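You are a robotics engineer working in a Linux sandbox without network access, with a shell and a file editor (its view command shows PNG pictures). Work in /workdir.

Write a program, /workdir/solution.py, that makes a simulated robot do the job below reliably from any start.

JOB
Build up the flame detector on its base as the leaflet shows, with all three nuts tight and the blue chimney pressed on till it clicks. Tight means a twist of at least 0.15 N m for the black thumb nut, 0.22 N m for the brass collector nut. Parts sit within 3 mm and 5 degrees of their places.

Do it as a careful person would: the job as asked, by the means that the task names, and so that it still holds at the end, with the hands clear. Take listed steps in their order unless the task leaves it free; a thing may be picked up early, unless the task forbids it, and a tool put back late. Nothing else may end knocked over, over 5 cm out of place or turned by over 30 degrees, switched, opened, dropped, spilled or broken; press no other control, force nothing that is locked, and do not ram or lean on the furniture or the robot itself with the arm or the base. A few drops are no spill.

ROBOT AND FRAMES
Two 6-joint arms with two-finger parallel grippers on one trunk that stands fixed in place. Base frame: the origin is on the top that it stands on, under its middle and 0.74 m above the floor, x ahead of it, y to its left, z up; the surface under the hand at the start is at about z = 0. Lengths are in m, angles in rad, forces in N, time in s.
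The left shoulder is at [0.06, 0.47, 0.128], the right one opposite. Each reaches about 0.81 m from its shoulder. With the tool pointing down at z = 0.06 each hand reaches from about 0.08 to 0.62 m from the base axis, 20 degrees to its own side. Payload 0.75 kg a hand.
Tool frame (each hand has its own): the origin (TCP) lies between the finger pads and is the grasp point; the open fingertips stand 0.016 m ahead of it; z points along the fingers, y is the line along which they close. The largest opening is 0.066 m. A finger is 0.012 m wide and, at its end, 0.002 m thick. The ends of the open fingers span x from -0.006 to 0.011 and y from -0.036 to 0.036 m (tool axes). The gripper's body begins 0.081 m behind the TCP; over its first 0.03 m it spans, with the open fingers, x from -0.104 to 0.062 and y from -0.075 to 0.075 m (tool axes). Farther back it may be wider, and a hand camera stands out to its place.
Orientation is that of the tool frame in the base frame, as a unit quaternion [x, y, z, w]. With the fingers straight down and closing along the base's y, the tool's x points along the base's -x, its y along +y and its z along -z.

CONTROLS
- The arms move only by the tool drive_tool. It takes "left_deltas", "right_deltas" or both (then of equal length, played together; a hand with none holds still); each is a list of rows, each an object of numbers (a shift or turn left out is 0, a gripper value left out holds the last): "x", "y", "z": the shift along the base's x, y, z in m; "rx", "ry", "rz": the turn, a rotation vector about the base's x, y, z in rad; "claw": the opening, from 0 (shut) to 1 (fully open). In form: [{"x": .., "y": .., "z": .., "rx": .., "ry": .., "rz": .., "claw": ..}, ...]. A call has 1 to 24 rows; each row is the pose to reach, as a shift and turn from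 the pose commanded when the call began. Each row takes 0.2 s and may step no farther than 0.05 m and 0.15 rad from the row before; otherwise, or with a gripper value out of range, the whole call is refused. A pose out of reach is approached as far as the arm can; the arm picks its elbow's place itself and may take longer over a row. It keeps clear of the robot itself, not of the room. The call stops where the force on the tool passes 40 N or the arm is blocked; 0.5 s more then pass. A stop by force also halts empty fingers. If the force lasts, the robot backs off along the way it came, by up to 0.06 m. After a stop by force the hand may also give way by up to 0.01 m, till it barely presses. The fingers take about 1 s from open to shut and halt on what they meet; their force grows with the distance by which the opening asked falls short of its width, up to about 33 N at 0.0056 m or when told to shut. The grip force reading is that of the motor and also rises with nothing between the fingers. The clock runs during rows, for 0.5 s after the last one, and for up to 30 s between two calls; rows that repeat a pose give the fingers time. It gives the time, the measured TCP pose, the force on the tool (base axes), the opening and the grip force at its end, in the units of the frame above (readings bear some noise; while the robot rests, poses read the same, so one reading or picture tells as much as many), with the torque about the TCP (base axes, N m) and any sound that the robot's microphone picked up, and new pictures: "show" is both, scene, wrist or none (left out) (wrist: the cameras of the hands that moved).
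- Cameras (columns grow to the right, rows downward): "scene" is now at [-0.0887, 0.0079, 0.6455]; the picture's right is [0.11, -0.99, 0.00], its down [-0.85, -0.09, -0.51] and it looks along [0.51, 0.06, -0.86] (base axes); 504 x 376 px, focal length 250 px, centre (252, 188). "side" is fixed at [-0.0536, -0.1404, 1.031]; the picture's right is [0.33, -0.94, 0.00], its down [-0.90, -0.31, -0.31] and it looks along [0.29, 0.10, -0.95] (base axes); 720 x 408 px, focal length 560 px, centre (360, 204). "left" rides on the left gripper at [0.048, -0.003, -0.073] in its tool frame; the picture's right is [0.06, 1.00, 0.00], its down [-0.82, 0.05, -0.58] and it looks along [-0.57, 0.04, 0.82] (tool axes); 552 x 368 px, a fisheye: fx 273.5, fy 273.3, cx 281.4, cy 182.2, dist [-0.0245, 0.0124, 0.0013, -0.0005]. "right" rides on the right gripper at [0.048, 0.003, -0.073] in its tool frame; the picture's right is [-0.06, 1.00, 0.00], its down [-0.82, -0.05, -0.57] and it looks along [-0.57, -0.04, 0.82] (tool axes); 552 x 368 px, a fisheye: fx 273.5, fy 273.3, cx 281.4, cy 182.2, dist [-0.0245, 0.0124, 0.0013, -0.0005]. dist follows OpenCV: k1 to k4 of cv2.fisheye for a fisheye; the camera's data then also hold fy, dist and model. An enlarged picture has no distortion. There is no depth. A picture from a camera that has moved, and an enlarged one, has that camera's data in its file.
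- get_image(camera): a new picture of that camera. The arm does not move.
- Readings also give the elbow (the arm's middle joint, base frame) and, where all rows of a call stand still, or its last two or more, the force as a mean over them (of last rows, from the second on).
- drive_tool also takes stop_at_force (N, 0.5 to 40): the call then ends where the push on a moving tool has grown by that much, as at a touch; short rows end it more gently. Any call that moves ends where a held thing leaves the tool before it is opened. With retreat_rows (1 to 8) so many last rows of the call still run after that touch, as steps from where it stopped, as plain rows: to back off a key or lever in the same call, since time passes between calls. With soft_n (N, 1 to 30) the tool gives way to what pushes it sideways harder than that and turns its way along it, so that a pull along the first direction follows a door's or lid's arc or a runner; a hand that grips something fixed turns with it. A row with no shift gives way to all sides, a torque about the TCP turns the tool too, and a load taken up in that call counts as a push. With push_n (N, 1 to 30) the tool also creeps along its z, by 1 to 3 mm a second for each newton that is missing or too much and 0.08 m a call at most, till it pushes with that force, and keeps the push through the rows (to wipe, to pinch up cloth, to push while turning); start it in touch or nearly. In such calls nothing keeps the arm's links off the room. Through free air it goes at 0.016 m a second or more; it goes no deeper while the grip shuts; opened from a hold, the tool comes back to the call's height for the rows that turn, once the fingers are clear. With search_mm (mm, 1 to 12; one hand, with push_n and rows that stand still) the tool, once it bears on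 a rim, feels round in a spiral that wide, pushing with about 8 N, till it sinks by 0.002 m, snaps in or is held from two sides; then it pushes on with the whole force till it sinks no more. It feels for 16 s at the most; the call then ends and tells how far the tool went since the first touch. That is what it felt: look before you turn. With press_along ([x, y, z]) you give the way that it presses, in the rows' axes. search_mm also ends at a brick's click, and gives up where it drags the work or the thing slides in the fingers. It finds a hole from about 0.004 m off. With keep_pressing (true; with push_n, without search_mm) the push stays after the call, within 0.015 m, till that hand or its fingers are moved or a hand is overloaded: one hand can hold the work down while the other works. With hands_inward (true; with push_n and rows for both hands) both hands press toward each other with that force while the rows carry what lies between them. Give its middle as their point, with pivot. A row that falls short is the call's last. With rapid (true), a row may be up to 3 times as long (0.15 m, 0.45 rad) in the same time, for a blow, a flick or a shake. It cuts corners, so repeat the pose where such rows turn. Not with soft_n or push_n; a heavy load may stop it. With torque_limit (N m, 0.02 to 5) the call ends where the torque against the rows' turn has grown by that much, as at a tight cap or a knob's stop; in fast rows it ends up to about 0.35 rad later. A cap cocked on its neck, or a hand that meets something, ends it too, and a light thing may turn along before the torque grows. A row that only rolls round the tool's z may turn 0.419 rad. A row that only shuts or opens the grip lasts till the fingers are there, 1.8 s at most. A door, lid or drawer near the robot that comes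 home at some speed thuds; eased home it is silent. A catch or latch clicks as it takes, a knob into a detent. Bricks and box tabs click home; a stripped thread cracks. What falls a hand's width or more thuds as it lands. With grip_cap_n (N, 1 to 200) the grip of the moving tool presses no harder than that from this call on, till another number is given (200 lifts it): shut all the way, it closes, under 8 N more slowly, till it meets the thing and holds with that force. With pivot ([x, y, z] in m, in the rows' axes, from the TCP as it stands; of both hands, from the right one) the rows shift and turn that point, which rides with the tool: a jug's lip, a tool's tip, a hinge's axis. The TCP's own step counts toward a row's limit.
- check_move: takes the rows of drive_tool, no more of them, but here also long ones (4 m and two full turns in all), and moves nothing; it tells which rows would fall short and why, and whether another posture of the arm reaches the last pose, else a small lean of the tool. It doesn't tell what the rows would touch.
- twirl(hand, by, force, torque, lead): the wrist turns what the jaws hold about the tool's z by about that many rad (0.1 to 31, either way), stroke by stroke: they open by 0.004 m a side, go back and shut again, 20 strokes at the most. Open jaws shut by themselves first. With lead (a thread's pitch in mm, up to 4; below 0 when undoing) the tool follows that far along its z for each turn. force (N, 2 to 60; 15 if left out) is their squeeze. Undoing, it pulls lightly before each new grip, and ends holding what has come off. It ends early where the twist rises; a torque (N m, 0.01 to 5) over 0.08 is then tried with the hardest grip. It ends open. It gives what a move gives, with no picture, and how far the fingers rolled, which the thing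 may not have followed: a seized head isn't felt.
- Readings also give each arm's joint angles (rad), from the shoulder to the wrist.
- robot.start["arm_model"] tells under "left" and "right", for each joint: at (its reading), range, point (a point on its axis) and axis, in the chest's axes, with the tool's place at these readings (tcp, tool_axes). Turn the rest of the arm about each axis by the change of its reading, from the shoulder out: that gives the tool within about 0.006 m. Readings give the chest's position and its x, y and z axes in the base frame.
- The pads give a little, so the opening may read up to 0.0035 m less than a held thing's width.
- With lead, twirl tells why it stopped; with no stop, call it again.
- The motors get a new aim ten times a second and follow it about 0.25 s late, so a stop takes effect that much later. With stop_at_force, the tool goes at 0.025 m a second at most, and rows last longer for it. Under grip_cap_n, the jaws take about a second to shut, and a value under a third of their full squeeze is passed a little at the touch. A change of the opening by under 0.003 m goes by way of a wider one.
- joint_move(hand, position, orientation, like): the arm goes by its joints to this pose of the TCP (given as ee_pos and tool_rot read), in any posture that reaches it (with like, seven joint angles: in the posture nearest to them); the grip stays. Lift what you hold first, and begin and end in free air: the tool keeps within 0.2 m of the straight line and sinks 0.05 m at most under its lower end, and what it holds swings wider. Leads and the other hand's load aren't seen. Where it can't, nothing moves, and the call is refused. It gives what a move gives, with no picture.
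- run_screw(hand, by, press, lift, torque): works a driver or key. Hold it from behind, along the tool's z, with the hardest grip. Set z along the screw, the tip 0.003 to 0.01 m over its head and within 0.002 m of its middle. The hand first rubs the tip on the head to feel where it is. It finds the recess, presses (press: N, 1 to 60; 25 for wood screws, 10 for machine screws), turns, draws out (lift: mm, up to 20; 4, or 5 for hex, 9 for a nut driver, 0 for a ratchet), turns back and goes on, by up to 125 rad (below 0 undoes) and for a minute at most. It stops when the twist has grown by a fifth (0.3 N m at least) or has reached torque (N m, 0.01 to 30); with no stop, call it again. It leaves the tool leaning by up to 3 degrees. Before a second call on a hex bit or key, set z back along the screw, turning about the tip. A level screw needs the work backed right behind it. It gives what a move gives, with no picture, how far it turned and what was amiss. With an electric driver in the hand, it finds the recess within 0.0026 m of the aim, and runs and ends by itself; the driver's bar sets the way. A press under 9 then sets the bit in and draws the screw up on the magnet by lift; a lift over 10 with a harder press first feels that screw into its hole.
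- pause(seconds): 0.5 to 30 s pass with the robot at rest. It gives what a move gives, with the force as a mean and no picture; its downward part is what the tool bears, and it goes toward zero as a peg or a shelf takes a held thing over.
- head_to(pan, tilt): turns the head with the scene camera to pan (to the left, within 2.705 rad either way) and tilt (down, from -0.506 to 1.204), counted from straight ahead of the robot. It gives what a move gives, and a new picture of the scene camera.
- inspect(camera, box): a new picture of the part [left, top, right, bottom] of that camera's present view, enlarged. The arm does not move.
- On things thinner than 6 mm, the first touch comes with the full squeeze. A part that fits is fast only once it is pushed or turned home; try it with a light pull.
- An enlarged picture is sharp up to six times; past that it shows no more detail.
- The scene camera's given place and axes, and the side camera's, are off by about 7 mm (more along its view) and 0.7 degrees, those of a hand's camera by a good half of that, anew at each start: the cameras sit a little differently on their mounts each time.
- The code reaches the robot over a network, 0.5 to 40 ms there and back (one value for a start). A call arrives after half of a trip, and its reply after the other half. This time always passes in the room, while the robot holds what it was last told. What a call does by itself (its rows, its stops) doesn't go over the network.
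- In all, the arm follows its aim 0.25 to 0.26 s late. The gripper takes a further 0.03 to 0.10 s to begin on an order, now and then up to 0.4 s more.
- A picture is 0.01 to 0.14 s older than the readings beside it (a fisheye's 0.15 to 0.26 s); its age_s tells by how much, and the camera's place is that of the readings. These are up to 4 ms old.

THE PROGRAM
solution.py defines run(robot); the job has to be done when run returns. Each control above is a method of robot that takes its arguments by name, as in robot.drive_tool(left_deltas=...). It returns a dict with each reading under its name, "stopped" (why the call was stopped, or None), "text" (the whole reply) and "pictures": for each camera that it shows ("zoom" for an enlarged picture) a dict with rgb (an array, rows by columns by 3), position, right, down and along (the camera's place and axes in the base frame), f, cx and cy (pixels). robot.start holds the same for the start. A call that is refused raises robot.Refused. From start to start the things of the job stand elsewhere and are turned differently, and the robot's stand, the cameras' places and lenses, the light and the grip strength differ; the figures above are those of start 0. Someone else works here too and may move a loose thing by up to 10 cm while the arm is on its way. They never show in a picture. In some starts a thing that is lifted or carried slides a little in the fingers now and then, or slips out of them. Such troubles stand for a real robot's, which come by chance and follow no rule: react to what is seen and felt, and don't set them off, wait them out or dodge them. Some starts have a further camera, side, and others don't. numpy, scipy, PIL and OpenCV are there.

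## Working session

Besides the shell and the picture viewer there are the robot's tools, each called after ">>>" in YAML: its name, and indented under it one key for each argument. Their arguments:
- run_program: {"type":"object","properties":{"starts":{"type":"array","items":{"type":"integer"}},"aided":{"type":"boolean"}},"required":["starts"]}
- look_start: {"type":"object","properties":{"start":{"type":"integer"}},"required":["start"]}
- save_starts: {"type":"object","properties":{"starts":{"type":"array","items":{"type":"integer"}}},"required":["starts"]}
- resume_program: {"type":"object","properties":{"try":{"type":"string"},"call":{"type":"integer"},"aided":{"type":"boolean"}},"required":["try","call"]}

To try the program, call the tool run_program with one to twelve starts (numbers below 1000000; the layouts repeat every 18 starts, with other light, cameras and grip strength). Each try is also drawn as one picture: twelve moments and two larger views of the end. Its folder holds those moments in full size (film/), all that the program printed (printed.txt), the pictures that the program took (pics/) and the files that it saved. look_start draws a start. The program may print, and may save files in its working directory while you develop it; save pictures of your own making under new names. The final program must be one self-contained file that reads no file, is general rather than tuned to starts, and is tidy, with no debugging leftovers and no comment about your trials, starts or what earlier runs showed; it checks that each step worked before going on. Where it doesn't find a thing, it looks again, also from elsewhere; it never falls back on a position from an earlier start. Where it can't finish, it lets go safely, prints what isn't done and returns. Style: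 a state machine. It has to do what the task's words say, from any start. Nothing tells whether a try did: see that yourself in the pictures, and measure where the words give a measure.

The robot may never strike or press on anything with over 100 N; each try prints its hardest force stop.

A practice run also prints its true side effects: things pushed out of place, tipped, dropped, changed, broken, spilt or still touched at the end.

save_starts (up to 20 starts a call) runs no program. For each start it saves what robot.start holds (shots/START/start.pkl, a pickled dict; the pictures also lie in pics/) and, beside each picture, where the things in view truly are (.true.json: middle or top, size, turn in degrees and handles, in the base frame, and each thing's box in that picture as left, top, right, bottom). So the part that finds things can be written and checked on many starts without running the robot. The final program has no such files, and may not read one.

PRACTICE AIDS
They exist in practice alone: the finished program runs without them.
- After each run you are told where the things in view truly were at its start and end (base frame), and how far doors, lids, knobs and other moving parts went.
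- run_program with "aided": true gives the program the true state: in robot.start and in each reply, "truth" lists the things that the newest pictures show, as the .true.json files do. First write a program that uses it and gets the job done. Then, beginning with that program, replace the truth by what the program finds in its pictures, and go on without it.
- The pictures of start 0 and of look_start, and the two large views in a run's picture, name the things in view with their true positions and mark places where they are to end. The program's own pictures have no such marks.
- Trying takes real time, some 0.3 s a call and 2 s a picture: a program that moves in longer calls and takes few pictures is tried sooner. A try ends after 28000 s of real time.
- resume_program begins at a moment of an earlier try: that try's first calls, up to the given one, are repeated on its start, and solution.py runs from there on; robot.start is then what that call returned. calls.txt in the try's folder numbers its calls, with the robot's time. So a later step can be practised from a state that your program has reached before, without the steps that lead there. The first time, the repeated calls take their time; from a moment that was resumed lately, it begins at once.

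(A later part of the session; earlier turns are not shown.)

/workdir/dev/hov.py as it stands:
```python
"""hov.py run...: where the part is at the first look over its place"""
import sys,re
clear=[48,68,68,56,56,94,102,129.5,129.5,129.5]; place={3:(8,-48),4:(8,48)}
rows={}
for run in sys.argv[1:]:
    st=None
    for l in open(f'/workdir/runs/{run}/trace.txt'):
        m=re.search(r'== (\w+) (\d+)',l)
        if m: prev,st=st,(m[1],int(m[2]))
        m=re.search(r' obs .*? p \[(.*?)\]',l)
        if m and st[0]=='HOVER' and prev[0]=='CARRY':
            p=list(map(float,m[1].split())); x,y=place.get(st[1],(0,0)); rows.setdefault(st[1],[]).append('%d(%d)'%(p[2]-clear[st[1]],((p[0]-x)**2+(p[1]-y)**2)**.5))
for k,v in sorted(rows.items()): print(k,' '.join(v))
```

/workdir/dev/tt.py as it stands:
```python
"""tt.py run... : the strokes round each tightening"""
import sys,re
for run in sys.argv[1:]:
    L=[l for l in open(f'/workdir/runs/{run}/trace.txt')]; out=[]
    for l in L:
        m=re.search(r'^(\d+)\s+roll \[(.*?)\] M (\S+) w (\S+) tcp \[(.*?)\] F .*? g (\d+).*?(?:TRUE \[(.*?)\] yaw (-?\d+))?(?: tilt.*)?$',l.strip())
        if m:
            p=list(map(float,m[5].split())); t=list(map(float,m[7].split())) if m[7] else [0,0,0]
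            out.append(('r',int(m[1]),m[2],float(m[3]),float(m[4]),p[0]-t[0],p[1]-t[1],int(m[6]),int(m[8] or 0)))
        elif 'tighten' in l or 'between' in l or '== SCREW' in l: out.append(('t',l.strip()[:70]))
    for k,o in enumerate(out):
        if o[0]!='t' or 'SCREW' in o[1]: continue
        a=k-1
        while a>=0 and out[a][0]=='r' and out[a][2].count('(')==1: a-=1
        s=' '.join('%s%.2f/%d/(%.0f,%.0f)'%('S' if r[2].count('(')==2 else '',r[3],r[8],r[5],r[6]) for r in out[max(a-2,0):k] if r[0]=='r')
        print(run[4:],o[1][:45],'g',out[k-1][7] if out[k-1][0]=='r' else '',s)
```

```bash
cd /workdir; cp -r src dev/src_017; R=$(cd runs; ls -d 017_*); python3 dev/hov.py $R; python3 dev/tt.py $R | cut -c1-420; cat dev/sum.sh
```

```text
0 40(6) 22(6) 31(5) 17(2) 29(6) 13(5) 34(5) 34(6) 23(2)
1 17(1) 18(7) 16(2) 18(4) 17(4) 17(4) 12(3) 19(9) 17(3)
2 26(3) 23(2) 16(1) 19(3) 18(4) 24(6) 22(3) 21(22) 21(7) 10(8)
3 17(4) 17(7) 24(2) 20(6) 18(5) 15(7) 33(2) 18(5) 26(7)
4 10(6) 16(2) 40(2) 11(6) 12(4) 34(6) 20(4) 29(2) 15(1)
5 13(6) 25(3) 13(4) 18(3) 12(1) 19(5) 19(6) 12(4) 16(1)
6 30(9) 32(6) 35(6) 27(7) 34(7) 34(9) 19(6) 33(6) 16(6)
7 24(6) 23(3) 19(4) 16(6) 15(7) 35(8) 18(7) 15(6) 16(5)
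8 16(7) 34(6) 16(6) 16(7) 20(7) 22(4) 37(12) 39(7) 14(8) 26(2)
9 19(2) 19(5) 21(5) 17(6) 18(8) 19(5) 20(1) 21(6) 27(3)
start36 226   tighten rolled 0.17 fast True idle 0.02 g 33 S0.08/75/(-1,2) S0.14/60/(-1,4) S-0.01/60/(-3,2) 0.23/59/(-2,1) 0.25/59/(-3,1) 0.23/58/(-3,1) 0.24/58/(-3,1)
start36 333   tighten rolled 0.43 fast True idle 0.04 g 32 S0.02/251/(-0,2) S0.15/207/(3,5) S-0.04/207/(-1,2) 0.16/207/(-1,2) 0.10/207/(-1,3) 0.15/207/(-1,3) 0.21/206/(-1,3) 0.24/206/(-1,3) 0.22/205/(-1,3) 0.25/205/(-1,3) 0.26/204/(-1,3) 0.26/204/(-1,3)
start36 552   tighten rolled 0.15 fast True idle 0.01 g 33 0.08/87/(0,-0) S0.25/39/(1,-1) S0.01/39/(1,0) 0.35/36/(1,0) 0.35/35/(1,0) 0.36/35/(1,0)
start37 227   tighten rolled 0.12 fast True idle 0.03 g 33 S0.11/75/(-2,-2) S0.19/69/(-4,-5) S-0.00/69/(-4,-2) 0.30/68/(-4,-2) 0.32/68/(-4,-2)
start37 332   tighten rolled 0.41 fast True idle 0.01 g 33 S0.03/204/(-3,-2) S0.11/130/(-3,-2) S-0.01/130/(-1,-2) 0.12/126/(-1,-2) 0.16/123/(-1,-2) 0.15/121/(-1,-2) 0.14/118/(-1,-2) 0.16/116/(-1,-2) 0.19/115/(-1,-2) 0.20/113/(-1,-2) 0.21/113/(-1,-2) 0.22/112/(-2,-2) 0.20/111/(-2,-2)
start37 541   tighten rolled 0.15 fast True idle 0.03 g 32 0.06/128/(-0,-2) S0.25/81/(-2,0) S-0.00/81/(-3,0) 0.30/78/(-3,0) 0.34/77/(-3,0) 0.38/76/(-3,0)
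start38 253   tighten rolled 0.34 fast True idle 0.02 g 33 0.08/227/(-2,-0) S0.17/208/(-2,-1) S-0.00/208/(-2,-0) 0.11/208/(-2,-0) 0.17/207/(-1,-0) 0.19/206/(-1,-1) 0.21/204/(-1,-1) 0.22/203/(-1,-1) 0.22/202/(-1,-1) 0.25/201/(-1,-1) 0.23/200/(-1,-1)
start38 358   tighten rolled 0.40 fast True idle 0.04 g 33 S0.04/224/(-0,2) S0.09/180/(2,5) S-0.01/180/(-1,3) 0.08/180/(-1,3) 0.11/180/(-1,3) 0.23/180/(-1,3) 0.20/179/(-1,3) 0.23/179/(-1,3) 0.26/178/(-1,3) 0.25/178/(-1,3) 0.27/177/(-1,3)
start38 592   tighten rolled 0.24 fast True idle 0.02 g 33 0.05/29/(0,1) S0.18/-20/(0,0) S-0.02/-20/(0,0) 0.24/-24/(0,0) 0.28/-25/(0,0) 0.30/-26/(0,0) 0.32/-27/(1,0) 0.28/-27/(1,0) 0.30/-27/(1,0)
start39 223   tighten rolled 0.58 fast True idle 0.03 g 33 S0.03/268/(1,2) S0.11/200/(2,2) S-0.01/200/(-1,1) 0.09/197/(-1,1) 0.13/194/(-1,2) 0.15/192/(-1,2) 0.15/191/(-1,2) 0.17/189/(-1,2) 0.16/188/(-1,2) 0.22/186/(-1,2) 0.19/186/(-1,2) 0.23/185/(-1,2) 0.22/184/(-0,2) 0.26/183/(-0,2) 0.24/182/(-0,2)
start39 321   tighten rolled 0.33 fast True idle 0.03 g 33 S0.06/24/(1,1) S0.06/-23/(4,5) S-0.01/-23/(-1,2) 0.14/-23/(-1,2) 0.19/-24/(-1,2) 0.19/-25/(-1,2) 0.22/-26/(-1,2) 0.22/-27/(-1,2) 0.18/-28/(-1,2) 0.28/-29/(-1,2) 0.26/-30/(-1,2)
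start39 512   tighten rolled 0.31 fast True idle 0.03 g 33 0.04/43/(1,-0) S0.20/2/(1,-0) S-0.02/2/(-0,1) 0.12/2/(-0,1) 0.18/1/(0,1) 0.32/0/(0,1) 0.35/-1/(0,1) 0.34/-2/(0,1)
start40 239   tighten rolled 0.23 fast True idle 0.02 g 22 0.07/-1/(-2,-1) S0.25/-29/(-2,-1) S-0.01/-30/(-2,-1) 0.13/-30/(-3,-1) 0.22/-30/(-2,-1) 0.22/-30/(-2,-1) 0.22/-31/(-2,-2) 0.26/-31/(-2,-2)
start40 343   tighten rolled 0.35 fast False idle -0. g 22 S0.06/69/(0,3) S0.08/0/(-0,2) S-0.02/0/(-2,2) 0.05/-5/(-2,2) 0.03/-10/(-2,2) 0.03/-15/(-2,2) 0.05/-19/(-1,2)
start40 383   tighten rolled 0.84 fast True idle -0.0 g 22 S0.04/-29/(-1,0) S0.08/262/(-0,1) S-0.02/262/(-1,1) 0.07/257/(-1,1) 0.10/253/(-1,1) 0.11/250/(-1,1) 0.16/247/(-1,1) 0.14/245/(-1,1) 0.17/244/(-1,1) 0.13/244/(-1,1) 0.13/243/(-1,1) 0.10/243/(-1,1) 0.11/243/(-1,1) 0.04/243/(-1,1) 0.13/243/(-1,1) 0.16/242/(-1,1) 0.16/242/(-1,1) 0.22/241/(-1,1) 0.22/240/(-1,2) 0.21/239/(-1,2)
start40 607   tighten rolled 0.43 fast True idle 0.04 g 22 S0.11/70/(-1,2) 0.23/68/(2,4) S0.00/68/(1,1) 0.27/68/(2,1) 0.26/68/(2,1) 0.20/68/(2,1) 0.16/68/(2,1) 0.13/68/(1,1) 0.34/69/(2,1) 0.43/68/(2,1)
start41 215   tighten rolled 0.34 fast True idle 0.02 g 33 S0.06/12/(-1,-1) S0.10/-8/(-1,-1) S0.01/-8/(-2,-1) 0.09/-8/(-2,-0) 0.16/-8/(-2,-0) 0.20/-9/(-2,-0) 0.21/-9/(-2,-0) 0.22/-10/(-2,-0) 0.22/-11/(-2,-0) 0.22/-12/(-2,-0) 0.26/-13/(-2,-0)
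start41 307   tighten rolled 0.37 fast True idle 0.02 g 33 S0.04/-7/(-1,-1) S0.13/-66/(-2,-2) S0.05/-66/(1,-2) 0.08/-68/(1,-2) 0.18/-68/(1,-3) 0.24/-69/(1,-3) 0.22/-70/(1,-3) 0.19/-70/(1,-3) 0.18/-71/(1,-3) 0.18/-71/(1,-4) 0.25/-71/(1,-4)
start41 521   tighten rolled 0.15 fast True idle 0.03 g 33 S0.13/17/(-1,1) 0.20/3/(-2,-1) S-0.04/3/(-1,1) 0.33/3/(-2,1) 0.38/2/(-2,1) 0.42/2/(-2,1)
start46 224   tighten rolled 0.46 fast True idle 0.01 g 33 S0.05/-17/(-3,-1) S0.09/-18/(-3,-1) S0.00/-18/(-4,-1) 0.22/-18/(-4,-0) 0.21/-19/(-4,-0) 0.17/-19/(-4,-0) 0.17/-19/(-4,-0) 0.18/-20/(-4,-0) 0.10/-20/(-4,-0) 0.10/-20/(-4,-0) 0.15/-20/(-4,-1) 0.27/-21/(-3,-1) 0.27/-21/(-3,-1)
start46 321   tighten rolled 0.41 fast True idle 0.01 g 33 S0.06/56/(-2,-1) S0.12/27/(-4,-2) S0.01/27/(0,0) 0.15/26/(0,0) 0.08/26/(0,-0) 0.10/26/(-0,0) 0.19/26/(-0,0) 0.18/25/(-0,-0) 0.22/24/(-0,-0) 0.21/23/(-0,-0) 0.22/23/(-0,-0) 0.24/22/(-0,-0)
start46 515   tighten rolled 0.15 fast True idle -0.0 g 33 0.09/216/(-1,0) S0.16/184/(-1,-3) S0.00/184/(-1,0) 0.33/182/(-1,1) 0.34/181/(-1,1) 0.36/180/(-1,1)
start47 242   tighten rolled 0.18 fast True idle 0.01 g 25 S0.06/191/(2,1) S0.12/152/(3,6) S-0.01/152/(-2,1) 0.19/152/(-2,1) 0.26/151/(-2,1) 0.22/151/(-2,2) 0.26/150/(-2,1)
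start47 313   tighten rolled 0.58 fast False idle 0.0 g 25 0.05/112/(1,1) S0.08/72/(0,1) S0.02/71/(-0,1) 0.06/66/(-0,1) 0.06/62/(-0,1) 0.06/58/(-0,1) 0.07/54/(-0,1) 0.02/49/(-0,1) 0.06/45/(0,1) 0.05/40/(0,1)
start47 335   tighten rolled 1.06 fast False idle 0.0 g 25 0.06/163/(1,1) S0.09/124/(0,1) S0.02/124/(-0,1) 0.01/119/(-0,1) 0.05/113/(-0,1) 0.03/109/(-0,1) 0.08/104/(-0,1) 0.05/100/(-0,1) 0.09/96/(0,1) 0.10/92/(0,1) 0.08/89/(0,1) 0.10/85/(0,1) 0.06/81/(0,1) 0.11/77/(0,1) 0.05/73/(0,1) 0.06/69/(0,1) 0.06/64/(0,1)
start47 391   tighten rolled 0.73 fast True idle 0.00 g 25 S0.03/-46/(-0,2) 0.08/-86/(1,2) S-0.04/-86/(-2,2) 0.11/-90/(-2,2) 0.06/267/(-1,2) 0.15/264/(-1,2) 0.11/263/(-1,2) 0.11/262/(-1,3) 0.11/261/(-1,3) 0.17/259/(-1,3) 0.13/258/(-1,3) 0.21/256/(-1,3) 0.12/256/(-1,2) 0.21/254/(-1,2) 0.15/254/(-0,3) 0.22/252/(-0,3) 0.17/252/(-0,3) 0.25/251/(-0,3)
start47 592   tighten rolled 0.47 fast True idle 0.01 g 22 0.05/206/(0,1) S0.18/158/(-0,1) S-0.01/158/(1,1) 0.24/154/(1,1) 0.29/153/(1,1) 0.28/153/(1,1) 0.26/152/(1,1) 0.24/152/(2,1) 0.22/152/(2,1) 0.19/152/(2,1) 0.05/152/(1,1) 0.26/151/(2,1) 0.33/151/(2,1)
start48 238   tighten rolled 0.32 fast True idle 0.06 g 32 S0.05/-54/(-1,1) S0.20/239/(-1,1) S-0.04/239/(-2,1) 0.22/236/(-2,1) 0.20/235/(-1,1) 0.23/234/(-2,1) 0.22/233/(-1,1) 0.25/232/(-1,1) 0.23/231/(-1,1) 0.28/230/(-1,1) 0.28/229/(-1,1)
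start48 372   tighten rolled 0.50 fast True idle 0.03 g 32 0.04/158/(1,1) S0.14/125/(1,2) S-0.06/125/(-0,2) 0.16/121/(0,2) 0.11/121/(0,2) 0.16/120/(-0,3) 0.15/119/(-0,3) 0.15/118/(0,3) 0.19/116/(0,3) 0.22/115/(0,3) 0.21/115/(0,3) 0.26/114/(0,3) 0.24/113/(0,3) 0.26/112/(0,3)
start48 636   tighten rolled 0.22 fast True idle 0.02 g 32 0.04/-63/(0,0) S0.28/257/(0,1) S-0.01/257/(2,0) 0.10/257/(3,0) 0.33/257/(3,0) 0.40/256/(3,0)
#!/bin/bash
# sum.sh run : one line of states with call numbers
for r in "$@"; do echo -n "$r: "; awk '/== /{printf "%s%s ", substr($3,1,3) ($3=="CHOOSE"?"-"$4:""), "@"$1} /##/&&!/is done/{printf "[!] "}' /workdir/runs/$r/trace.txt | sed 's/CAR@[0-9]* //g; s/HOV@[0-9]*/H/g; s/INS@[0-9]*/I/g; s/CHE@[0-9]*/C/g; s/PIC@[0-9]*/P/g; s/CHO-/| /g'; echo; done
```

```bash
cd /workdir && R=$(cd runs; ls -d 017_*); dev/sum.sh $R; grep -n "##" runs/017_*/trace.txt | grep -v "is done\|built up" | cut -c1-150
```

```text
017_start36: SUR@0 CAL@12 | 0@33 P H I C | 1@70 P H I C | 2@99 P H I C | 3@132 P H I C SCR@175 C | 4@233 P H I C SCR@273 C | 5@340 P H I C | 6@375 P H I C | 7@414 P H I C | 8@451 P H I H I C SCR@510 C | 9@559 [!] REC@566 SUR@568 | 9@580 P H I PRE@616 C FIN@625 [!] [!] 
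017_start37: SUR@0 CAL@11 | 0@32 P H I C | 1@70 P H I C | 2@105 P H I C | 3@137 P H I C SCR@176 C | 4@234 P H I C SCR@276 C | 5@339 P H I C | 6@374 P H I C | 7@415 P H I C | 8@460 P H I C SCR@501 C | 9@548 P H I PRE@581 C FIN@589 [!] [!] 
017_start38: SUR@0 CAL@10 | 0@31 P H I C | 1@69 P H I C | 2@94 P H I C | 3@132 P H I C SCR@176 C | 4@260 P H I C SCR@302 C | 5@365 P H I H I C | 6@428 P H I C | 7@471 P H I C | 8@508 P H I C SCR@549 C | 9@599 P H I PRE@630 C PRE@639 C FIN@669 [!] [!] 
017_start39: SUR@0 CAL@16 | 0@37 P H I C | 1@73 P H I C | 2@99 P H I C | 3@129 P H I C SCR@164 C | 4@230 P H I C SCR@267 C | 5@328 P H I C | 6@365 P H I C | 7@398 P H I C | 8@435 P H I C SCR@470 C | 9@519 P H I PRE@549 C FIN@558 [!] [!] 
017_start40: SUR@0 CAL@10 | 0@31 P H I C | 1@66 P H I C | 2@97 P H I C | 3@128 P H I C SCR@164 C | 4@246 P [!] REC@261 SUR@263 | 4@273 P H I C SCR@314 C | 5@390 P H I H I C | 6@447 P H I C | 7@486 P H I C | 8@523 P H I C SCR@560 C | 9@614 P H I PRE@643 C FIN@653 [!] [!] 
017_start41: SUR@0 CAL@16 | 0@37 P H I C | 1@72 P H I C | 2@98 P H I C | 3@124 P H I C SCR@160 C | 4@222 P H I C SCR@256 C | 5@314 [!] REC@318 SUR@320 | 5@336 P H I C | 6@371 P H I C | 7@409 P H I C | 8@444 P H I C SCR@479 C | 9@528 P H I PRE@558 C FIN@568 [!] [!] 
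017_start46: SUR@0 CAL@10 | 0@31 P H I C | 1@69 P H I C | 2@97 P H I C | 3@130 P H I C SCR@168 C | 4@231 P H I C SCR@267 C | 5@328 P H I C | 6@366 P H I C | 7@403 P H I C | 8@438 P H I C SCR@476 C | 9@522 P H I PRE@551 C FIN@559 [!] [!] 
017_start47: SUR@0 CAL@17 | 0@38 P H I C | 1@72 P H I H I C | 2@111 P H H SET@125 | 2@130 P H I C | 3@156 P H I C SCR@193 C | 4@249 P H I C SCR@289 C | 5@398 P H I C | 6@435 P H I C | 7@471 P H I C | 8@507 P H I C SCR@547 C | 9@599 P H I PRE@627 C FIN@636 [!] [!] 
017_start48: SUR@0 CAL@12 | 0@33 P H I C | 1@78 P H I C | 2@106 P H I C | 3@141 P H I C SCR@186 C | 4@245 P H I C SCR@290 C | 5@379 P H I C | 6@420 P H I C | 7@464 P H I C | 8@501 P H I [!] REC@529 SUR@530 H SET@543 | 8@549 P H I C SCR@594 C | 9@643 P H I PRE@676 C FIN@685 [!] [!] 
runs/017_start36/trace.txt:368:566 ## Step 10: the blue chimney is not where it was seen.
runs/017_start36/trace.txt:400:628 ## calls 629 wall 2801 cpu 292
runs/017_start37/trace.txt:378:592 ## calls 593 wall 2757 cpu 309
runs/017_start38/trace.txt:431:672 ## calls 673 wall 2942 cpu 297
runs/017_start39/trace.txt:385:562 ## calls 563 wall 2489 cpu 273
runs/017_start40/trace.txt:183:261 ## Step 5: the fingers missed the black thumb nut.
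runs/017_start40/trace.txt:451:656 ## calls 657 wall 3049 cpu 348
runs/017_start41/trace.txt:228:318 ## Step 6: the white insulator is not where it was seen.
runs/017_start41/trace.txt:392:571 ## calls 572 wall 2537 cpu 295
runs/017_start46/trace.txt:383:562 ## calls 563 wall 2486 cpu 273
runs/017_start47/trace.txt:461:639 ## calls 640 wall 2788 cpu 290
runs/017_start48/trace.txt:345:529 ## Step 9: the right hand does not get to its place.
runs/017_start48/trace.txt:442:688 ## calls 689 wall 3167 cpu 341
```

```bash
cd /workdir && cat dev/tr.sh; W=220 dev/tr.sh 017_start48 501 594; echo; W=220 dev/tr.sh 017_start47 72 156
```

```text
#!/bin/bash
# tr.sh run from to [grep -v pattern]
awk -v a=$2 -v b=$3 '$1+0>=a && $1+0<=b' /workdir/runs/$1/trace.txt | sed 's/  */ /g; s/\[ /[/g; s/ \]/]/g; s/ base \[[^]]*\] -*[0-9]*//; s/stopped in row \([0-9]*\) ([a-z]* hand): the force on the tool changed[^]]*/stop\1/; s/ \[\]//; s/-0\.\([] ]\)/0\1/g; s/\.\([] ]\)/\1/g' | grep -Ev "${4:-^$}" | cut -c1-${W:-190}
501 placed [0.52, 0.6, (0.5, 0.6)] p [-0.6 -1 104.1] tilt 0.6 yaw -0.2 TRUE [0 -2 104] yaw 57 tilt 0
501 ## Step 8 is done: the white insulator is in its place.
501 == CHOOSE 8 right t 1074.0
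501 plan 2.4 right lean 12 tool [-0.15, 0.08, -0.98] open 53 cpu 1.0
504 exam brass collector nut True 0.40 mid [216.9 -355.9 13.3] tilt 25 moved [7.4 3.1 -3.3] err [20.9 8.1 -3.7] tilt 0
504 == PICK 8 right t 1088.2
504 plan 2.4 right lean 12 tool [-0.18, 0.1, -0.98] open 53 cpu 1.0
505 GUARD right hand would fall short: row 24 (row 24: the arm would meet the robot's body; short by 0.01 m and 0.0 rad; no clear posture reaches the last pose wall 4.5
505 plan 2.4 right lean 12 tool [0.06, -0.2, -0.98] open 53 cpu 1.0
506 GUARD right hand would fall short: row 24 (row 24: the arm would meet the robot's body; short by 0.013 m and 0.0 rad; no clear posture reaches the last pose wall 0.9
506 plan 2.6 right lean 12 tool [-0.1, 0.18, -0.98] open 53 cpu 1.0
507 GUARD right hand would fall short: row 23, 24 (row 23: the arm would meet the robot's body; short by 0.022 m and 0.0 rad; no clear posture reaches the last wall 0.9
507 plan 2.6 right lean 12 tool [0.15, -0.15, -0.98] open 53 cpu 1.0
508 GUARD right hand would fall short: row 23, 24 (row 23: the arm would meet the robot's body; short by 0.022 m and 0.0 rad; no clear posture reaches the last wall 1.0
508 plan 2.8 right lean 12 tool [0.0, 0.21, -0.98] open 53 cpu 1.0
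509 GUARD right hand would fall short: row 20, 22, 23, 24 (row 20: the arm would meet the robot's body; short by 0.004 m and 0.0 rad; no clear posture reaches t wall 0.9
509 plan 3.0 right lean 12 tool [0.2, -0.06, -0.98] open 53 cpu 0.7
510 GUARD right hand would fall short: row 23, 24 (row 23: the arm would meet the robot's body; short by 0.023 m and 0.0 rad; no clear posture reaches the last wall 1.1
510 plan 3.0 right lean 12 tool [0.11, 0.18, -0.98] open 53 cpu 0.8
513 exam brass collector nut True 0.68 mid [208.3 -360.8 21.7] tilt 0 moved [0.7 -0.5 -0.1] err [12.3 3.2 4.7] tilt 0
514 settle calls 1 miss [0.2 0.1 0.2] [0.2 -0.2 -0.3]
515 push [0.1 0 -21.4] went [0.6 1.2 -22] F [0.6 -0.6 2] w 52.8 TRUE [-59 -425 -4] yaw -52 tilt 0
517 rise 25 went [-3.8 -1.9 24.6] w 36.6
517 == CARRY 8 right t 1112.6
518 in hand 0.73 held [0.9 0 8.4] axis [-11.7 0.3] change [0 -0.1 0.3] [0.3 0.1 -0.1] w 36.6
518 == HOVER 8 right t 1112.6
524 obs [0.56, 0.63, (0.58, 0.64)] p [7.6 4.8 144.1] tilt 1.4 yaw 29.0 change [0 0 0.1] [0 0 0] TRUE [7 5 144] yaw -22 tilt 1
524 == INSERT 8 right t 1119.6
529 ## Step 9: the right hand does not get to its place.
529 == RECOVER 8 right t 1139.5
530 rise 23 went [-2.7 -1.7 19.4] w 36.1
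530 == SURVEY 8 right t 1141.0
542 parts chim [10 4 0] 1/0 MISSING ['brass collector nut']
542 == CARRY 8 right t 1153.8
543 in hand 0.69 held [1 0 7.8] axis [1.6 -0.6] change [-5.7 0.3 -0.2] [-0.9 -13.5 0.4] w 36.1
543 == HOVER 8 right t 1153.8
543 == SET_DOWN 8 right t 1153.8
546 push [0 0 -21.5] went [-0.7 -1.4 -17.5] F [-0.2 -0.5 -0.6] w 36.1 ['stop18] TRUE [-109 -3 -4] yaw -16 tilt 0
548 rise 36 went [-0.8 0.1 37.2] w 46.1
549 == CHOOSE 8 right t 1191.2
549 plan 1.4 left lean 0 tool [-0.0, 0.0, -1.0] open 53 cpu 3.5
554 exam brass collector nut True 0.37 mid [157.6 52.6 11.9] tilt 24 moved [4.5 -8.9 -5] err [11.6 -5.4 -5.1] tilt 0
554 == PICK 8 left t 1207.7
554 plan 1.4 left lean 0 tool [-0.01, 0.0, -1.0] open 53 cpu 3.7
557 exam brass collector nut True 0.63 mid [153.4 60.8 18] tilt 0 moved [0.2 -0.4 0.3] err [7.4 2.8 1] tilt 0
559 settle calls 2 miss [0.3 0.2 0.5] [0 0.2 0]
560 push [-0.1 0 -19.6] went [1.7 0.2 -18.7] F [-0.4 -0.4 1.8] w 53.1 TRUE [-109 -3 -4] yaw -16 tilt 0
562 rise 25 went [-0.8 2.2 21.3] w 36.8
562 == CARRY 8 left t 1229.6
563 in hand 0.69 held [0.1 0 9.8] axis [-0.1 0.1] change [-0.3 -0.1 -0.1] [0.1 0 0] w 36.8
563 == HOVER 8 left t 1229.6
571 obs [0.58, 0.62, (0.55, 0.64)] p [-1.2 -1.7 155.9] tilt 2.5 yaw -43.7 change [0 0 0] [0 0 0] TRUE [-1 -2 156] yaw -88 tilt 2
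571 == INSERT 8 left t 1242.2
573 settle calls 2 miss [0 -0.1 -1.9] [0.1 0 0.2]
577 obs [0.59, 0.66, (0.58, 0.65)] p [-0.2 -0.4 105.2] tilt 0.3 yaw -44.0 change [0 0 0] [0 0.1 0] TRUE [0 -1 105] yaw -89 tilt 0
582 settle calls 5 miss [-0.3 0.6 -0.5] [0.4 -0.2 0.1]
583 push [-0.1 -0.1 -15] went [-0.3 0.7 -13.1] F [-1.6 2.3 -0.8] w 36.8 ['stop16] TRUE [0 -1 90] yaw -89 tilt 0
587 obs [0.6, 0.65, (0.56, 0.66)] p [0.2 -0.7 90.3] tilt 0.8 yaw -44.0 change [0.1 0 0.1] [0.1 0.3 0] TRUE [0 -1 90] yaw -89 tilt 0
589 rise 33 went [-0.5 0 36.1] w 46.3
590 == CHECK 8 left t 1288.7
594 placed [0.63, 0.69, (0.55, 0.67)] p [0.5 -0.5 90.2] tilt 0.3 yaw 0.0 TRUE [0 -1 90] yaw -89 tilt 0
594 == SCREW 8 left t 1288.7

72 placed [0.52, 0.64, (0.59, 0.43)] p [-0.1 0.2 27.8] tilt 0.7 yaw 15.2 TRUE [0 0 27.6] yaw 135 tilt 0
72 ## Step 1 is done: the flame jet is in its place.
72 == CHOOSE 1 right t 128.8
72 plan 2.3 left lean 0 tool [0.0, 0.01, -1.0] open 61 cpu 0.2
75 exam red gasket True 0.90 mid [234.1 353.6 20.4] tilt 0 moved [-1.6 -1.1 1.2] err [-2.9 0.6 1.4] tilt 0
75 == PICK 1 left t 141.9
75 plan 2.6 left lean 0 tool [0.0, -0.0, -1.0] open 61 cpu 0.3
78 exam red gasket True 0.86 mid [234.4 353.6 20] tilt 0 moved [0.3 0.1 -0.4] err [-2.6 0.6 1] tilt 0
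80 settle calls 2 miss [0 0.5 -0.8] [-0.1 0.1 0]
81 push [0.1 0 -11.8] went [0.3 0.3 -12.2] F [-0.2 -0.2 2.8] w 61.3 TRUE [-18 293 14] yaw -3 tilt 0
83 rise 25 went [-3.1 2.5 24.5] w 45.1
83 == CARRY 1 left t 160.0
84 in hand 0.74 held [1.9 0 9.9] axis [0 -0.2] change [-0.3 0 0.3] [-0.2 0 0] w 45.1
84 == HOVER 1 left t 160.0
87 obs [0.6, 0.87, (0.59, 0.66)] p [1.6 -9.1 87.6] tilt 1.3 yaw -0.1 change [0.1 0 0] [0.2 -0.2 0] TRUE [3 -4 86] yaw 0 tilt 1
87 == INSERT 1 left t 165.2
88 settle calls 1 miss [0.1 0.8 -1.1] [0.2 -0.2 0.2]
90 obs [0.57, 0.55, (0.53, 0.73)] p [-0.9 -0.5 61.6] tilt 0.5 yaw -0.4 change [0 0.1 -0.3] [0.7 0.2 0] TRUE [1 4 59] yaw 0 tilt 0
92 settle calls 2 miss [0.4 0.3 -1.6] [0.1 -0.1 0.1]
93 push [-0.4 0 -13.6] went [0.7 -0.9 -0.1] F [-0.6 0.8 3.8] w 44.9 ['stop7] TRUE [3 3 58] yaw 0 tilt 3
95 obs [0.56, 0.55, (0.55, 0.77)] p [2.3 2.7 59.4] tilt 2.8 yaw 0.1 change [-0.1 0 0] [-0.8 -2.4 0] TRUE [3 3 58] yaw 0 tilt 3
96 rise 25 went [-0.8 0.9 26.3] w 44.9
96 == HOVER 1 left t 182.2
99 obs [0.6, 0.83, (0.61, 0.73)] p [-0.4 -5.3 99.1] tilt 2.3 yaw -0.0 change [0.1 0 0.2] [-0.2 -0.2 -0.1] TRUE [0 -4 98] yaw 0 tilt 2
99 == INSERT 1 left t 184.5
100 settle calls 1 miss [-0.2 -0.8 -0.4] [0.3 0.1 0]
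102 obs [0.6, 0.52, (0.55, 0.77)] p [0.6 1.3 60.1] tilt 0.2 yaw 0.1 change [-0.1 0 -0.2] [0.2 0.3 0] TRUE [1 2 59] yaw 0 tilt 0
103 settle calls 1 miss [0.4 -0.3 0.5] [0 -0.1 -0.1]
104 push [-0.1 0 -11.5] went [0.3 0 -10.4] F [0.1 -1.1 2.1] w 44.9 TRUE [0 1 48] yaw 0 tilt 0
106 obs [0.54, 0.53, (0.52, 0.73)] p [-0.1 0.5 48.5] tilt 0.2 yaw -0.0 change [0.1 0 0.1] [-0.1 0.1 0] TRUE [0 1 48] yaw 0 tilt 0
108 rise 28 went [-0.5 1.8 25] w 53.8
109 == CHECK 1 left t 202.6
111 placed [0.6, 0.53, (0.58, 0.79)] p [0 1 40.3] tilt 0.3 yaw 0.3 TRUE [0 1 40] yaw 0 tilt 0
111 ## Step 2 is done: the red gasket is in its place.
111 == CHOOSE 2 left t 202.6
111 plan 0.3 left lean 12 tool [-0.05, 0.21, -0.98] open 45 cpu 0.3
113 exam detector housing True 0.38 mid [122.4 325.3 15.9] tilt 8 moved [-1.2 -5.3 -11.2] err [-0.6 -3.7 -10.1] tilt 0
113 == PICK 2 left t 210.2
113 plan 0.3 left lean 12 tool [-0.13, 0.15, -0.98] open 45 cpu 0.2
116 exam detector housing True 0.67 mid [122 327.7 27.4] tilt 0 moved [0.2 -0.1 -0.6] err [-1 -1.3 1.4] tilt 0
117 settle calls 1 miss [0.6 0.2 -0.2] [0 0.1 -0.1]
118 push [0.1 0.1 -22.8] went [1.5 -0.6 -23] F [-0.1 -0.3 1.4] w 45.1 TRUE [-132 269 -4] yaw -2 tilt 0
120 rise 25 went [-1.9 3.7 23.9] w 28.2
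120 == CARRY 2 left t 229.1
121 in hand 0.64 held [2.7 0 7.9] axis [11.7 0] change [-0.4 0 -0.1] [0 0.1 -0.2] w 28.2
121 == HOVER 2 left t 229.1
125 obs [0.6, 0.78, (0.63, 0.59)] p [13.7 -18.1 89.1] tilt 28.0 yaw 4.1 change [-16.9 -0.2 -6.6] [0.5 -27 -0.3] TRUE [3 -9 84] yaw -3 tilt 28
125 == HOVER 2 left t 235.3
125 == SET_DOWN 2 left t 235.3
127 push [0 0 -20.7] went [0.4 -0.6 -16.8] F [1.1 -1.2 1.2] w 28.6 ['stop20] TRUE [-164 123 -4] yaw -30 tilt 0
129 rise 35 went [0.4 2.1 36.2] w 37.8
130 == CHOOSE 2 left t 254.0
130 plan 0.0 left lean 0 tool [-0.0, -0.01, -1.0] open 45 cpu 0.2
132 exam detector housing True 0.57 mid [90.5 179.4 25.6] tilt 1 moved [0.1 -0.3 -0.3] err [-0.5 -3.6 -0.4] tilt 0
132 == PICK 2 left t 258.4
132 plan 0.0 left lean 0 tool [0.01, -0.0, -1.0] open 45 cpu 0.1
135 exam detector housing True 0.64 mid [90.5 179.9 27.3] tilt 0 moved [0.2 -0.1 0.1] err [-0.5 -3.1 1.3] tilt 0
136 settle calls 1 miss [0.2 0 0.7] [0.1 0 0.1]
137 push [0.1 0 -21.4] went [1.2 -0.2 -21.7] F [-0.3 0.5 1.4] w 44.2 TRUE [-164 123 -4] yaw -30 tilt 0
139 rise 25 went [-0.5 4.9 23.7] w 28.5
139 == CARRY 2 left t 275.1
140 in hand 0.59 held [2.3 0 8.1] axis [-0.3 0.2] change [0.1 -0.1 0.4] [0.2 0.3 -0.3] w 28.5
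140 == HOVER 2 left t 275.1
143 obs [0.6, 0.8, (0.64, 0.61)] p [-1.2 -6.9 89.8] tilt 1.7 yaw -0.0 change [0 -0.1 -0.3] [0.1 -0.4 0.1] TRUE [-4 -6 89] yaw 0 tilt 1
143 == INSERT 2 left t 279.9
144 settle calls 1 miss [-0.5 -0.2 0.2] [0 0.2 0.1]
146 obs [0.62, 0.82, (0.67, 0.62)] p [0.6 0.1 59.2] tilt 0.2 yaw -0.1 change [0 0.1 0.1] [0 0.2 0] TRUE [-2 0 58] yaw 0 tilt 0
148 settle calls 2 miss [0 -0.4 -0.2] [-0.1 0 0.2]
149 push [0 0 -19.2] went [0.3 -0.3 -16.8] F [0.3 0.3 7.1] w 28.5 TRUE [-2 0 42] yaw 0 tilt 0
151 obs [0.61, 0.78, (0.64, 0.58)] p [0.5 -0.2 43.3] tilt 0.7 yaw 0.0 change [0.1 0.1 -0.2] [-0.2 -0.2 -0.1] TRUE [-2 0 42] yaw 0 tilt 0
153 rise 37 went [-1.5 3 33.2] w 38.5
154 == CHECK 2 left t 303.0
156 placed [0.61, 0.71, (0.6, 0.64)] p [0.3 -0.4 42.5] tilt 1.2 yaw -0.0 TRUE [-2 0 42] yaw 0 tilt 0
156 ## Step 3 is done: the detector housing is in its place.
156 == CHOOSE 3 left t 303.0
156 plan 0.2 right lean 0 tool [0.0, -0.02, -1.0] open 37 cpu 0.4
156 plan 0.2 right lean 0 tool [0.01, 0.01, -1.0] open 37 cpu 0.6
```

```bash
cd /workdir && W=220 dev/tr.sh 017_start40 246 314; echo; W=220 dev/tr.sh 017_start38 599 672;  echo; W=220 dev/tr.sh 017_start38 365 428; echo; W=220 dev/tr.sh 017_start40 390 447
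```

```text
246 placed [0.53, 0.58, (0.55, 0.6)] p [7.9 -48.8 47.4] tilt 1.0 yaw -0.0 TRUE [8.8 -47.9 48] yaw -31 tilt 0
246 ## Step 4 is done: the black thumb nut is in its place.
246 == CHOOSE 4 right t 508.2
246 plan 11.5 right lean 110 tool [0.16, -0.36, -0.92] open 37 cpu 28.3
249 exam black thumb nut False 0.11 mid [385 -339.6 8.8] tilt 114 moved [31.8 -15.6 -2.3] err [35 50.4 -2.2] tilt 90
251 exam black thumb nut True 0.52 mid [330.6 -308 2.2] tilt 53 moved [-22.7 16 -8.8] err [-19.4 82 -8.8] tilt 90
251 == PICK 4 right t 553.1
251 plan 5.5 right lean 24 tool [0.0, -0.48, -0.88] open 37 cpu 0.8
254 exam black thumb nut False 0.03 mid [335 -309 10] tilt 53 moved [4.7 5.1 -0.2] err [-15 81 -1] tilt 90
255 exam black thumb nut True 0.19 mid [331.5 -303.2 -2.7] tilt 83 moved [1.3 10.9 -12.9] err [-18.5 86.8 -13.7] tilt 90
255 plan 8.1 right lean 60 tool [0.0, -0.4, -0.92] open 37 cpu 13.9
258 exam black thumb nut True 0.34 mid [325 -306.4 7.9] tilt 84 moved [-6.4 -2 0] err [-25 83.6 -3.1] tilt 90
259 settle calls 1 miss [-0.3 0.1 -0.4] [-0.1 0.2 0.1]
260 push [0 0 -23.6] went [-0.6 1.4 -17.6] F [0.5 2.4 1.6] w 36.9 ['stop19] TRUE [103.8 -447.3 0] yaw 106 tilt 90
261 ## Step 5: the fingers missed the black thumb nut.
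261 == RECOVER 4 right t 588.5
263 rise 40 went [-1.7 -1.5 43.8] w 7.7
263 == SURVEY 4 right t 591.8
273 parts nut [1 -1 0] 0/0 chim [1 -1 0] 0/0 insu [2 -4 0] 1/0 insu [2 -1 0] 1/0 nut [4 -5 0] 86/90 tube [1 0 -1] 0/0
273 == CHOOSE 4 right t 604.2
273 plan 8.6 right lean 60 tool [-0.08, 0.44, -0.9] open 37 cpu 0.5
275 exam black thumb nut True 0.80 mid [354.8 -389.7 12.3] tilt 90 moved [0.7 5.8 1.1] err [4.8 0.3 1.3] tilt 90
275 == PICK 4 right t 615.8
275 plan 10.9 right lean 60 tool [-0.13, 0.48, -0.87] open 31 cpu 0.4
279 exam black thumb nut True 0.72 mid [355.2 -390.2 12.4] tilt 90 moved [0.4 -0.6 0.1] err [5.2 -0.2 1.4] tilt 90
281 settle calls 2 miss [-0.1 -0.3 -0.3] [-0.1 -0.1 -0.1]
282 push [0 0 -19.4] went [-0.6 0.2 -20.1] F [0.1 -0.4 1.2] w 30.8 TRUE [103.8 -447.3 0] yaw 106 tilt 90
284 rise 25 went [-2.2 0.6 24.7] w 20.8
284 == CARRY 4 right t 638.2
285 in hand 0.72 held [-0.5 -0.1 11.5] axis [-49.6 -0.1] change [-0.3 0 0.3] [0 0 0.1] w 20.8
285 == HOVER 4 right t 638.2
292 obs [0.47, 0.56, (0.51, 0.54)] p [12.4 46.2 68.8] tilt 0.5 yaw 90.5 change [0.3 0.2 -0.9] [-0.1 -0.7 0.2] TRUE [13.2 46.2 70] yaw 260 tilt 0
292 == INSERT 4 right t 652.1
294 settle calls 2 miss [-0.9 -0.6 0.1] [-0.1 -0.2 0]
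298 obs [0.42, 0.54, (0.42, 0.59)] p [9 48.7 61.1] tilt 1.4 yaw 90.2 change [-0.4 -0.2 1] [0.1 0.6 -0.3] TRUE [9.1 49.2 60] yaw 260 tilt 0
302 settle calls 4 miss [0.2 0.1 1.2] [0.2 0.1 -0.1]
303 push [-0.2 0 -5.8] went [-0.1 0 -3.4] F [-1 -5.3 3.8] w 20.8 TRUE [8.2 48.1 54] yaw 260 tilt 0
307 obs [0.42, 0.52, (0.49, 0.57)] p [8.6 47.4 53] tilt 0.7 yaw 90.7 change [-0.1 0 0.2] [0.1 -1.4 -0.2] TRUE [8.2 48.1 54] yaw 260 tilt 0
309 rise 33 went [0.1 0.1 26] w 29.5
310 == CHECK 4 right t 693.5
314 placed [0.51, 0.61, (0.49, 0.65)] p [8.1 47.4 53.6] tilt 0.4 yaw -0.1 TRUE [8.2 48.1 54] yaw 260 tilt 0
314 == SCREW 4 right t 693.5

599 placed [0.56, 0.64, (0.56, 0.71)] p [-0.1 1 85.1] tilt 0.4 yaw 0.0 TRUE [0 1 86] yaw -27 tilt 0
599 ## Step 9 is done: the brass collector nut is in its place.
599 == CHOOSE 9 left t 1255.5
599 plan 0.6 right lean 12 tool [0.21, 0.0, -0.98] open 35 cpu 0.6
602 exam blue chimney True 0.72 mid [358.4 -204.6 13.9] tilt 0 moved [-0.4 2.7 -0.1] err [6.4 -2.6 -0.1] tilt 0
602 == PICK 9 right t 1270.9
602 plan 0.6 right lean 12 tool [0.21, -0.01, -0.98] open 35 cpu 0.7
605 exam blue chimney True 0.70 mid [358.4 -204.3 14.3] tilt 0 moved [0 0.2 0.4] err [6.4 -2.3 0.3] tilt 0
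606 settle calls 1 miss [-0.3 0.2 -0.2] [0 0 0.1]
607 push [0 -0.1 -23.4] went [-0.5 0.6 -24.7] F [1.1 -0.1 1.8] w 35.0 TRUE [102.6 -260.2 -4] yaw 187 tilt 0
609 rise 25 went [-1.2 -2.5 23.6] w 19.0
609 == CARRY 9 right t 1292.3
610 in hand 0.75 held [1.9 -0.1 7.4] axis [-12 -0.2] change [0.4 0 -0.4] [-0.2 0.1 0.1] w 19.0
610 == HOVER 9 right t 1292.3
616 obs [0.59, 0.54, (0.53, 0.66)] p [3.1 4.1 151] tilt 1.6 yaw 75.4 change [0 0 0.1] [0 0.1 0] TRUE [2.9 5.1 150] yaw 261 tilt 2
616 == INSERT 9 right t 1298.8
618 settle calls 2 miss [0.9 -0.5 -1.6] [-0.1 -0.1 0.3]
622 obs [0.58, 0.54, (0.56, 0.66)] p [-0.7 1.5 134.6] tilt 0.3 yaw 75.2 change [0 0 0] [0 -0.1 0] TRUE [-1 2 134] yaw 261 tilt 0
625 settle calls 3 miss [-0.2 0.6 -1.7] [0 -0.2 0.2]
626 push [0 -0.2 -15.2] went [-0.9 -0.6 -13.4] F [4.7 8.4 2.6] w 19.0 TRUE [0 0 121] yaw 261 tilt 0
630 obs [0.59, 0.56, (0.58, 0.68)] p [-0.4 -0.3 121.2] tilt 0.2 yaw 75.1 change [0.1 0 -0.1] [0 0.1 0] TRUE [0 0 121] yaw 261 tilt 0
630 == PRESS 9 right t 1323.9
631 push [0 0 -5] went [0.2 0.6 -1] F [4.4 11.5 3.2] w 19.0 ['heard: snap'] TRUE [0 0 120] yaw 261 tilt 0
634 rise 40 went [-1.7 -1 56] w 27.8
635 == CHECK 9 right t 1336.6
639 placed [0.61, 0.56, (0.53, 0.56)] p [-0.8 0.1 124.1] tilt 0.8 yaw 0.0 TRUE [0 0 120] yaw 261 tilt 0
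639 == PRESS 9 right t 1336.6
645 placed [0.55, 0.65, (0.58, 0.73)] p [-0.3 0.3 120] tilt 0.2 yaw 0.1 TRUE [0 0 120] yaw 261 tilt 0
653 settle calls 6 miss [-0.4 0.6 -0.9] [-0.1 -0.1 0.2]
654 push [0 0 -22.1] went [0.7 0.6 -23.2] F [0.9 -0.5 0.7] w 28.8 TRUE [0 0 120] yaw 261 tilt 0
656 push [0 0 -5] went [-0.1 0 0] F [-0.6 -0.3 13.1] w 18.6 TRUE [0 0 120] yaw 259 tilt 0
657 push [0 0 -5] went [0 0.1 -0.2] F [0 0.3 15.4] w 18.6 TRUE [0 0 120] yaw 258 tilt 0
658 push [0 0 -5] went [0.1 -0.3 -1.1] F [-1.3 0.8 17] w 18.5 TRUE [0 0 120] yaw 256 tilt 0
659 push [0 0 -5] went [0.3 -0.7 -2.8] F [-2.7 1.6 17.4] w 18.5 TRUE [0 0 120] yaw 255 tilt 0
660 push [0 0 -5] went [0.2 -0.3 -0.8] F [-1.7 3.6 25.6] w 18.5 TRUE [0 0 120] yaw 254 tilt 0
661 push [0 0 -5] went [0 0.1 0.1] F [-3.8 7.5 34.9] w 18.5 TRUE [0 0 120] yaw 254 tilt 0
664 rise 42 went [-1.5 1.7 28.7] w 28.4 ['heard: pop']
665 == CHECK 9 left t 1399.4
669 placed [0.57, 0.64, (0.58, 0.72)] p [-0.2 0.4 120] tilt 0.2 yaw 0.0 TRUE [0 0 120] yaw 255 tilt 0
669 ## Step 10 is done: the blue chimney is in its place.
669 == FINISH 10 left t 1399.4
672 ## The flame detector is built up.
672 ## calls 673 wall 2942 cpu 297

365 placed [0.55, 0.66, (0.58, 0.57)] p [8.1 48 47.8] tilt 0.5 yaw 0.0 TRUE [8.2 47.1 48] yaw 177 tilt 0
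365 ## Step 5 is done: the black thumb nut is in its place.
365 == CHOOSE 5 left t 779.6
365 plan 2.7 right lean 12 tool [-0.1, -0.19, -0.98] open 37 cpu 1.1
365 plan 2.6 right lean 12 tool [0.05, -0.2, -0.98] open 37 cpu 1.6
368 exam white insulator True 0.75 mid [77.7 -218.4 6.2] tilt 0 moved [3.7 0.2 0.2] err [7.7 -0.4 0.2] tilt 0
368 == PICK 5 right t 794.5
368 plan 2.6 right lean 12 tool [0.15, -0.15, -0.98] open 37 cpu 1.4
371 exam white insulator True 0.65 mid [77.6 -218.1 6.4] tilt 0 moved [-0.1 0.4 0.2] err [7.6 -0.1 0.4] tilt 0
372 settle calls 1 miss [0 -0.4 0.1] [-0.2 0.1 0.2]
373 push [0 0 -11.1] went [-1.1 -1.1 -12.9] F [-0.3 0.8 2.6] w 37.2 TRUE [-179.1 -281.2 -4] yaw 128 tilt 0
375 rise 25 went [0.3 -1.7 26.7] w 20.2
375 == CARRY 5 right t 812.2
376 in hand 0.54 held [2.3 -0.1 10.8] axis [11.6 0.3] change [-0.3 -0.1 -0.4] [0.3 0.3 0.1] w 20.2
376 == HOVER 5 right t 812.2
383 obs [0.56, 0.53, (0.53, 0.52)] p [3.3 2.5 107.3] tilt 1.0 yaw 149.3 change [-0.1 0 0.1] [-0.1 0.1 0] TRUE [4 2.1 107] yaw -84 tilt 1
383 == INSERT 5 right t 823.5
385 settle calls 2 miss [0.2 0.5 0.9] [-0.2 0 0]
389 obs [0.55, 0.53, (0.53, 0.54)] p [-0.4 0.1 96] tilt 0.2 yaw 149.3 change [0.1 0 -0.2] [-0.1 0 0] TRUE [0 0 96] yaw -84 tilt 0
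392 settle calls 3 miss [-0.6 -0.1 0] [0 0 0]
393 push [0 0 -8] went [-0.1 2.4 -4] F [1.6 1 0.9] w 20.2 ['stop9] TRUE [0.9 3 94] yaw -84 tilt 0
394 push [0 0 -4.1] went [0 0.3 0] F [1.3 1.4 4.5] w 20.2 TRUE [0.9 3 94] yaw -84 tilt 1
398 obs [0.55, 0.53, (0.53, 0.55)] p [0.2 3.6 94] tilt 0.7 yaw 149.3 change [-0.1 0 0.1] [0.1 -0.2 0] TRUE [0.9 3 94] yaw -84 tilt 1
399 rise 12 went [-0.5 -2 10.4] w 20.2
399 == HOVER 5 right t 851.6
404 obs [0.58, 0.51, (0.53, 0.53)] p [2.6 1.4 120.8] tilt 2.2 yaw 165.0 change [0.1 0 -0.1] [-0.1 0.2 0] TRUE [3 1.1 121] yaw -69 tilt 2
404 == INSERT 5 right t 855.0
408 settle calls 4 miss [-1.5 0.2 1.1] [0.1 0.4 0.1]
412 obs [0.54, 0.52, (0.5, 0.55)] p [1.2 0.4 96.2] tilt 0.4 yaw 164.9 change [0 0 0] [0 0 0] TRUE [1 0 96] yaw -69 tilt 0
415 settle calls 3 miss [0 0 1.3] [0 -0.2 0.1]
416 push [0 0 -6.7] went [0.1 0.6 -2.9] F [-0.4 0.5 3.3] w 20.1 ['stop7] TRUE [0 1 93] yaw -69 tilt 0
417 push [0 0 -3.8] went [0 -0.2 -0.2] F [1.6 4.1 7.6] w 20.1 TRUE [0 1 93] yaw -69 tilt 1
421 obs [0.52, 0.55, (0.5, 0.46)] p [-0.1 1.1 93.5] tilt 0.4 yaw 164.9 change [-0.1 0 0] [-0.2 -0.2 -0.1] TRUE [0 1 93] yaw -69 tilt 1
423 rise 28 went [0 -0.3 29] w 29.4
424 == CHECK 5 right t 891.4
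428 placed [0.54, 0.58, (0.52, 0.62)] p [-0.2 0.8 90.1] tilt 0.1 yaw 0.1 TRUE [0 1 90] yaw -70 tilt 0
428 ## Step 6 is done: the white insulator is in its place.
428 == CHOOSE 6 right t 891.4
428 plan 0.0 left lean 0 tool [-0.01, -0.0, -1.0] open 27 cpu 0.2

390 placed [0.59, 0.68, (0.61, 0.59)] p [8 48.1 48.5] tilt 0.8 yaw 0.0 TRUE [7 49 48] yaw 239 tilt 0
390 ## Step 5 is done: the black thumb nut is in its place.
390 == CHOOSE 5 left t 872.4
390 plan 2.7 right lean 12 tool [-0.09, -0.18, -0.98] open 37 cpu 1.0
390 plan 2.6 right lean 12 tool [-0.18, 0.04, -0.98] open 37 cpu 2.3
393 exam white insulator True 0.78 mid [251.4 -150.9 17.3] tilt 0 moved [1 3.3 1.1] err [3.4 2.1 1.3] tilt 0
393 == PICK 5 right t 887.8
393 plan 2.6 right lean 12 tool [-0.2, -0.05, -0.98] open 37 cpu 2.2
396 exam white insulator True 0.68 mid [251.2 -150.6 16.7] tilt 0 moved [-0.2 0.2 -0.6] err [3.2 2.4 0.7] tilt 0
398 settle calls 2 miss [-0.8 0.5 -0.2] [0 0.1 0]
399 push [0 0 -11.4] went [-1.2 -0.4 -11.5] F [0.1 0.1 1.2] w 36.7 TRUE [-6 -213 6] yaw -81 tilt 0
401 rise 25 went [-1.8 -1.4 23.5] w 20.4
401 == CARRY 5 right t 908.2
402 in hand 0.57 held [1.2 -0.1 12.7] axis [11.8 0.1] change [-0.3 -0.1 -0.1] [0.1 0.1 0] w 20.4
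402 == HOVER 5 right t 908.2
408 obs [0.55, 0.57, (0.51, 0.53)] p [-0.8 -0.8 106.9] tilt 1.1 yaw -164.3 change [0 0 0] [0 0.2 0] TRUE [-1 0 107] yaw 115 tilt 1
408 == INSERT 5 right t 918.9
410 settle calls 2 miss [-0.2 -1.1 -1] [-0.3 0.1 -0.3]
414 obs [0.57, 0.62, (0.53, 0.54)] p [0 1 98.6] tilt 0.3 yaw -164.1 change [0 0 0] [-0.1 0.1 -0.1] TRUE [0 2 98] yaw 116 tilt 0
415 settle calls 1 miss [0 -0.1 -0.3] [0.1 0.1 0.1]
416 push [0 0 -8.3] went [-1.1 -0.4 -3.3] F [-1.8 -6.7 -1.5] w 20.4 ['stop6] TRUE [-2 1 94] yaw 115 tilt 1
417 push [0 0 -5] went [0.1 1 -0.2] F [0.1 -0.3 0.9] w 20.4 TRUE [-1 2 94] yaw 115 tilt 1
421 obs [0.57, 0.61, (0.53, 0.54)] p [-1.3 0.8 93.5] tilt 0.4 yaw -164.4 change [0 0 0] [0.1 -0.2 0] TRUE [-1 2 94] yaw 115 tilt 1
422 rise 11 went [-0.7 -1.1 6.5] w 20.4
422 == HOVER 5 right t 947.3
427 obs [0.6, 0.58, (0.53, 0.52)] p [1.6 1.3 127.8] tilt 2.0 yaw -164.9 change [0 0 0.1] [0 0 0] TRUE [1 3 127] yaw 115 tilt 1
427 == INSERT 5 right t 949.7
428 settle calls 1 miss [1.2 -0.3 -2.3] [-0.2 0.2 0.2]
432 obs [0.57, 0.62, (0.53, 0.54)] p [-1.3 0.4 99.8] tilt 0.2 yaw -165.1 change [0 0 -0.1] [0.1 0.1 0] TRUE [-2 2 100] yaw 114 tilt 0
435 settle calls 3 miss [-0.2 0 1.7] [0 0.2 -0.1]
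436 push [0 0 -6.3] went [0 0.3 -5] F [0.3 1.4 1.8] w 20.4 TRUE [0 2 91] yaw 115 tilt 0
440 obs [0.56, 0.61, (0.52, 0.51)] p [-0.1 0.6 91.7] tilt 0.5 yaw -165.0 change [-0.2 0 0.1] [0 -0.6 0] TRUE [0 2 90] yaw 115 tilt 0
442 rise 26 went [-0.5 -1.1 26] w 29.6
443 == CHECK 5 right t 981.2
447 placed [0.57, 0.6, (0.51, 0.5)] p [-0.1 0.6 90.5] tilt 0.4 yaw 0.1 TRUE [0 2 90] yaw 114 tilt 0
447 ## Step 6 is done: the white insulator is in its place.
447 == CHOOSE 6 right t 981.2
447 plan 0.0 left lean 0 tool [-0.01, 0.0, -1.0] open 27 cpu 0.1
```

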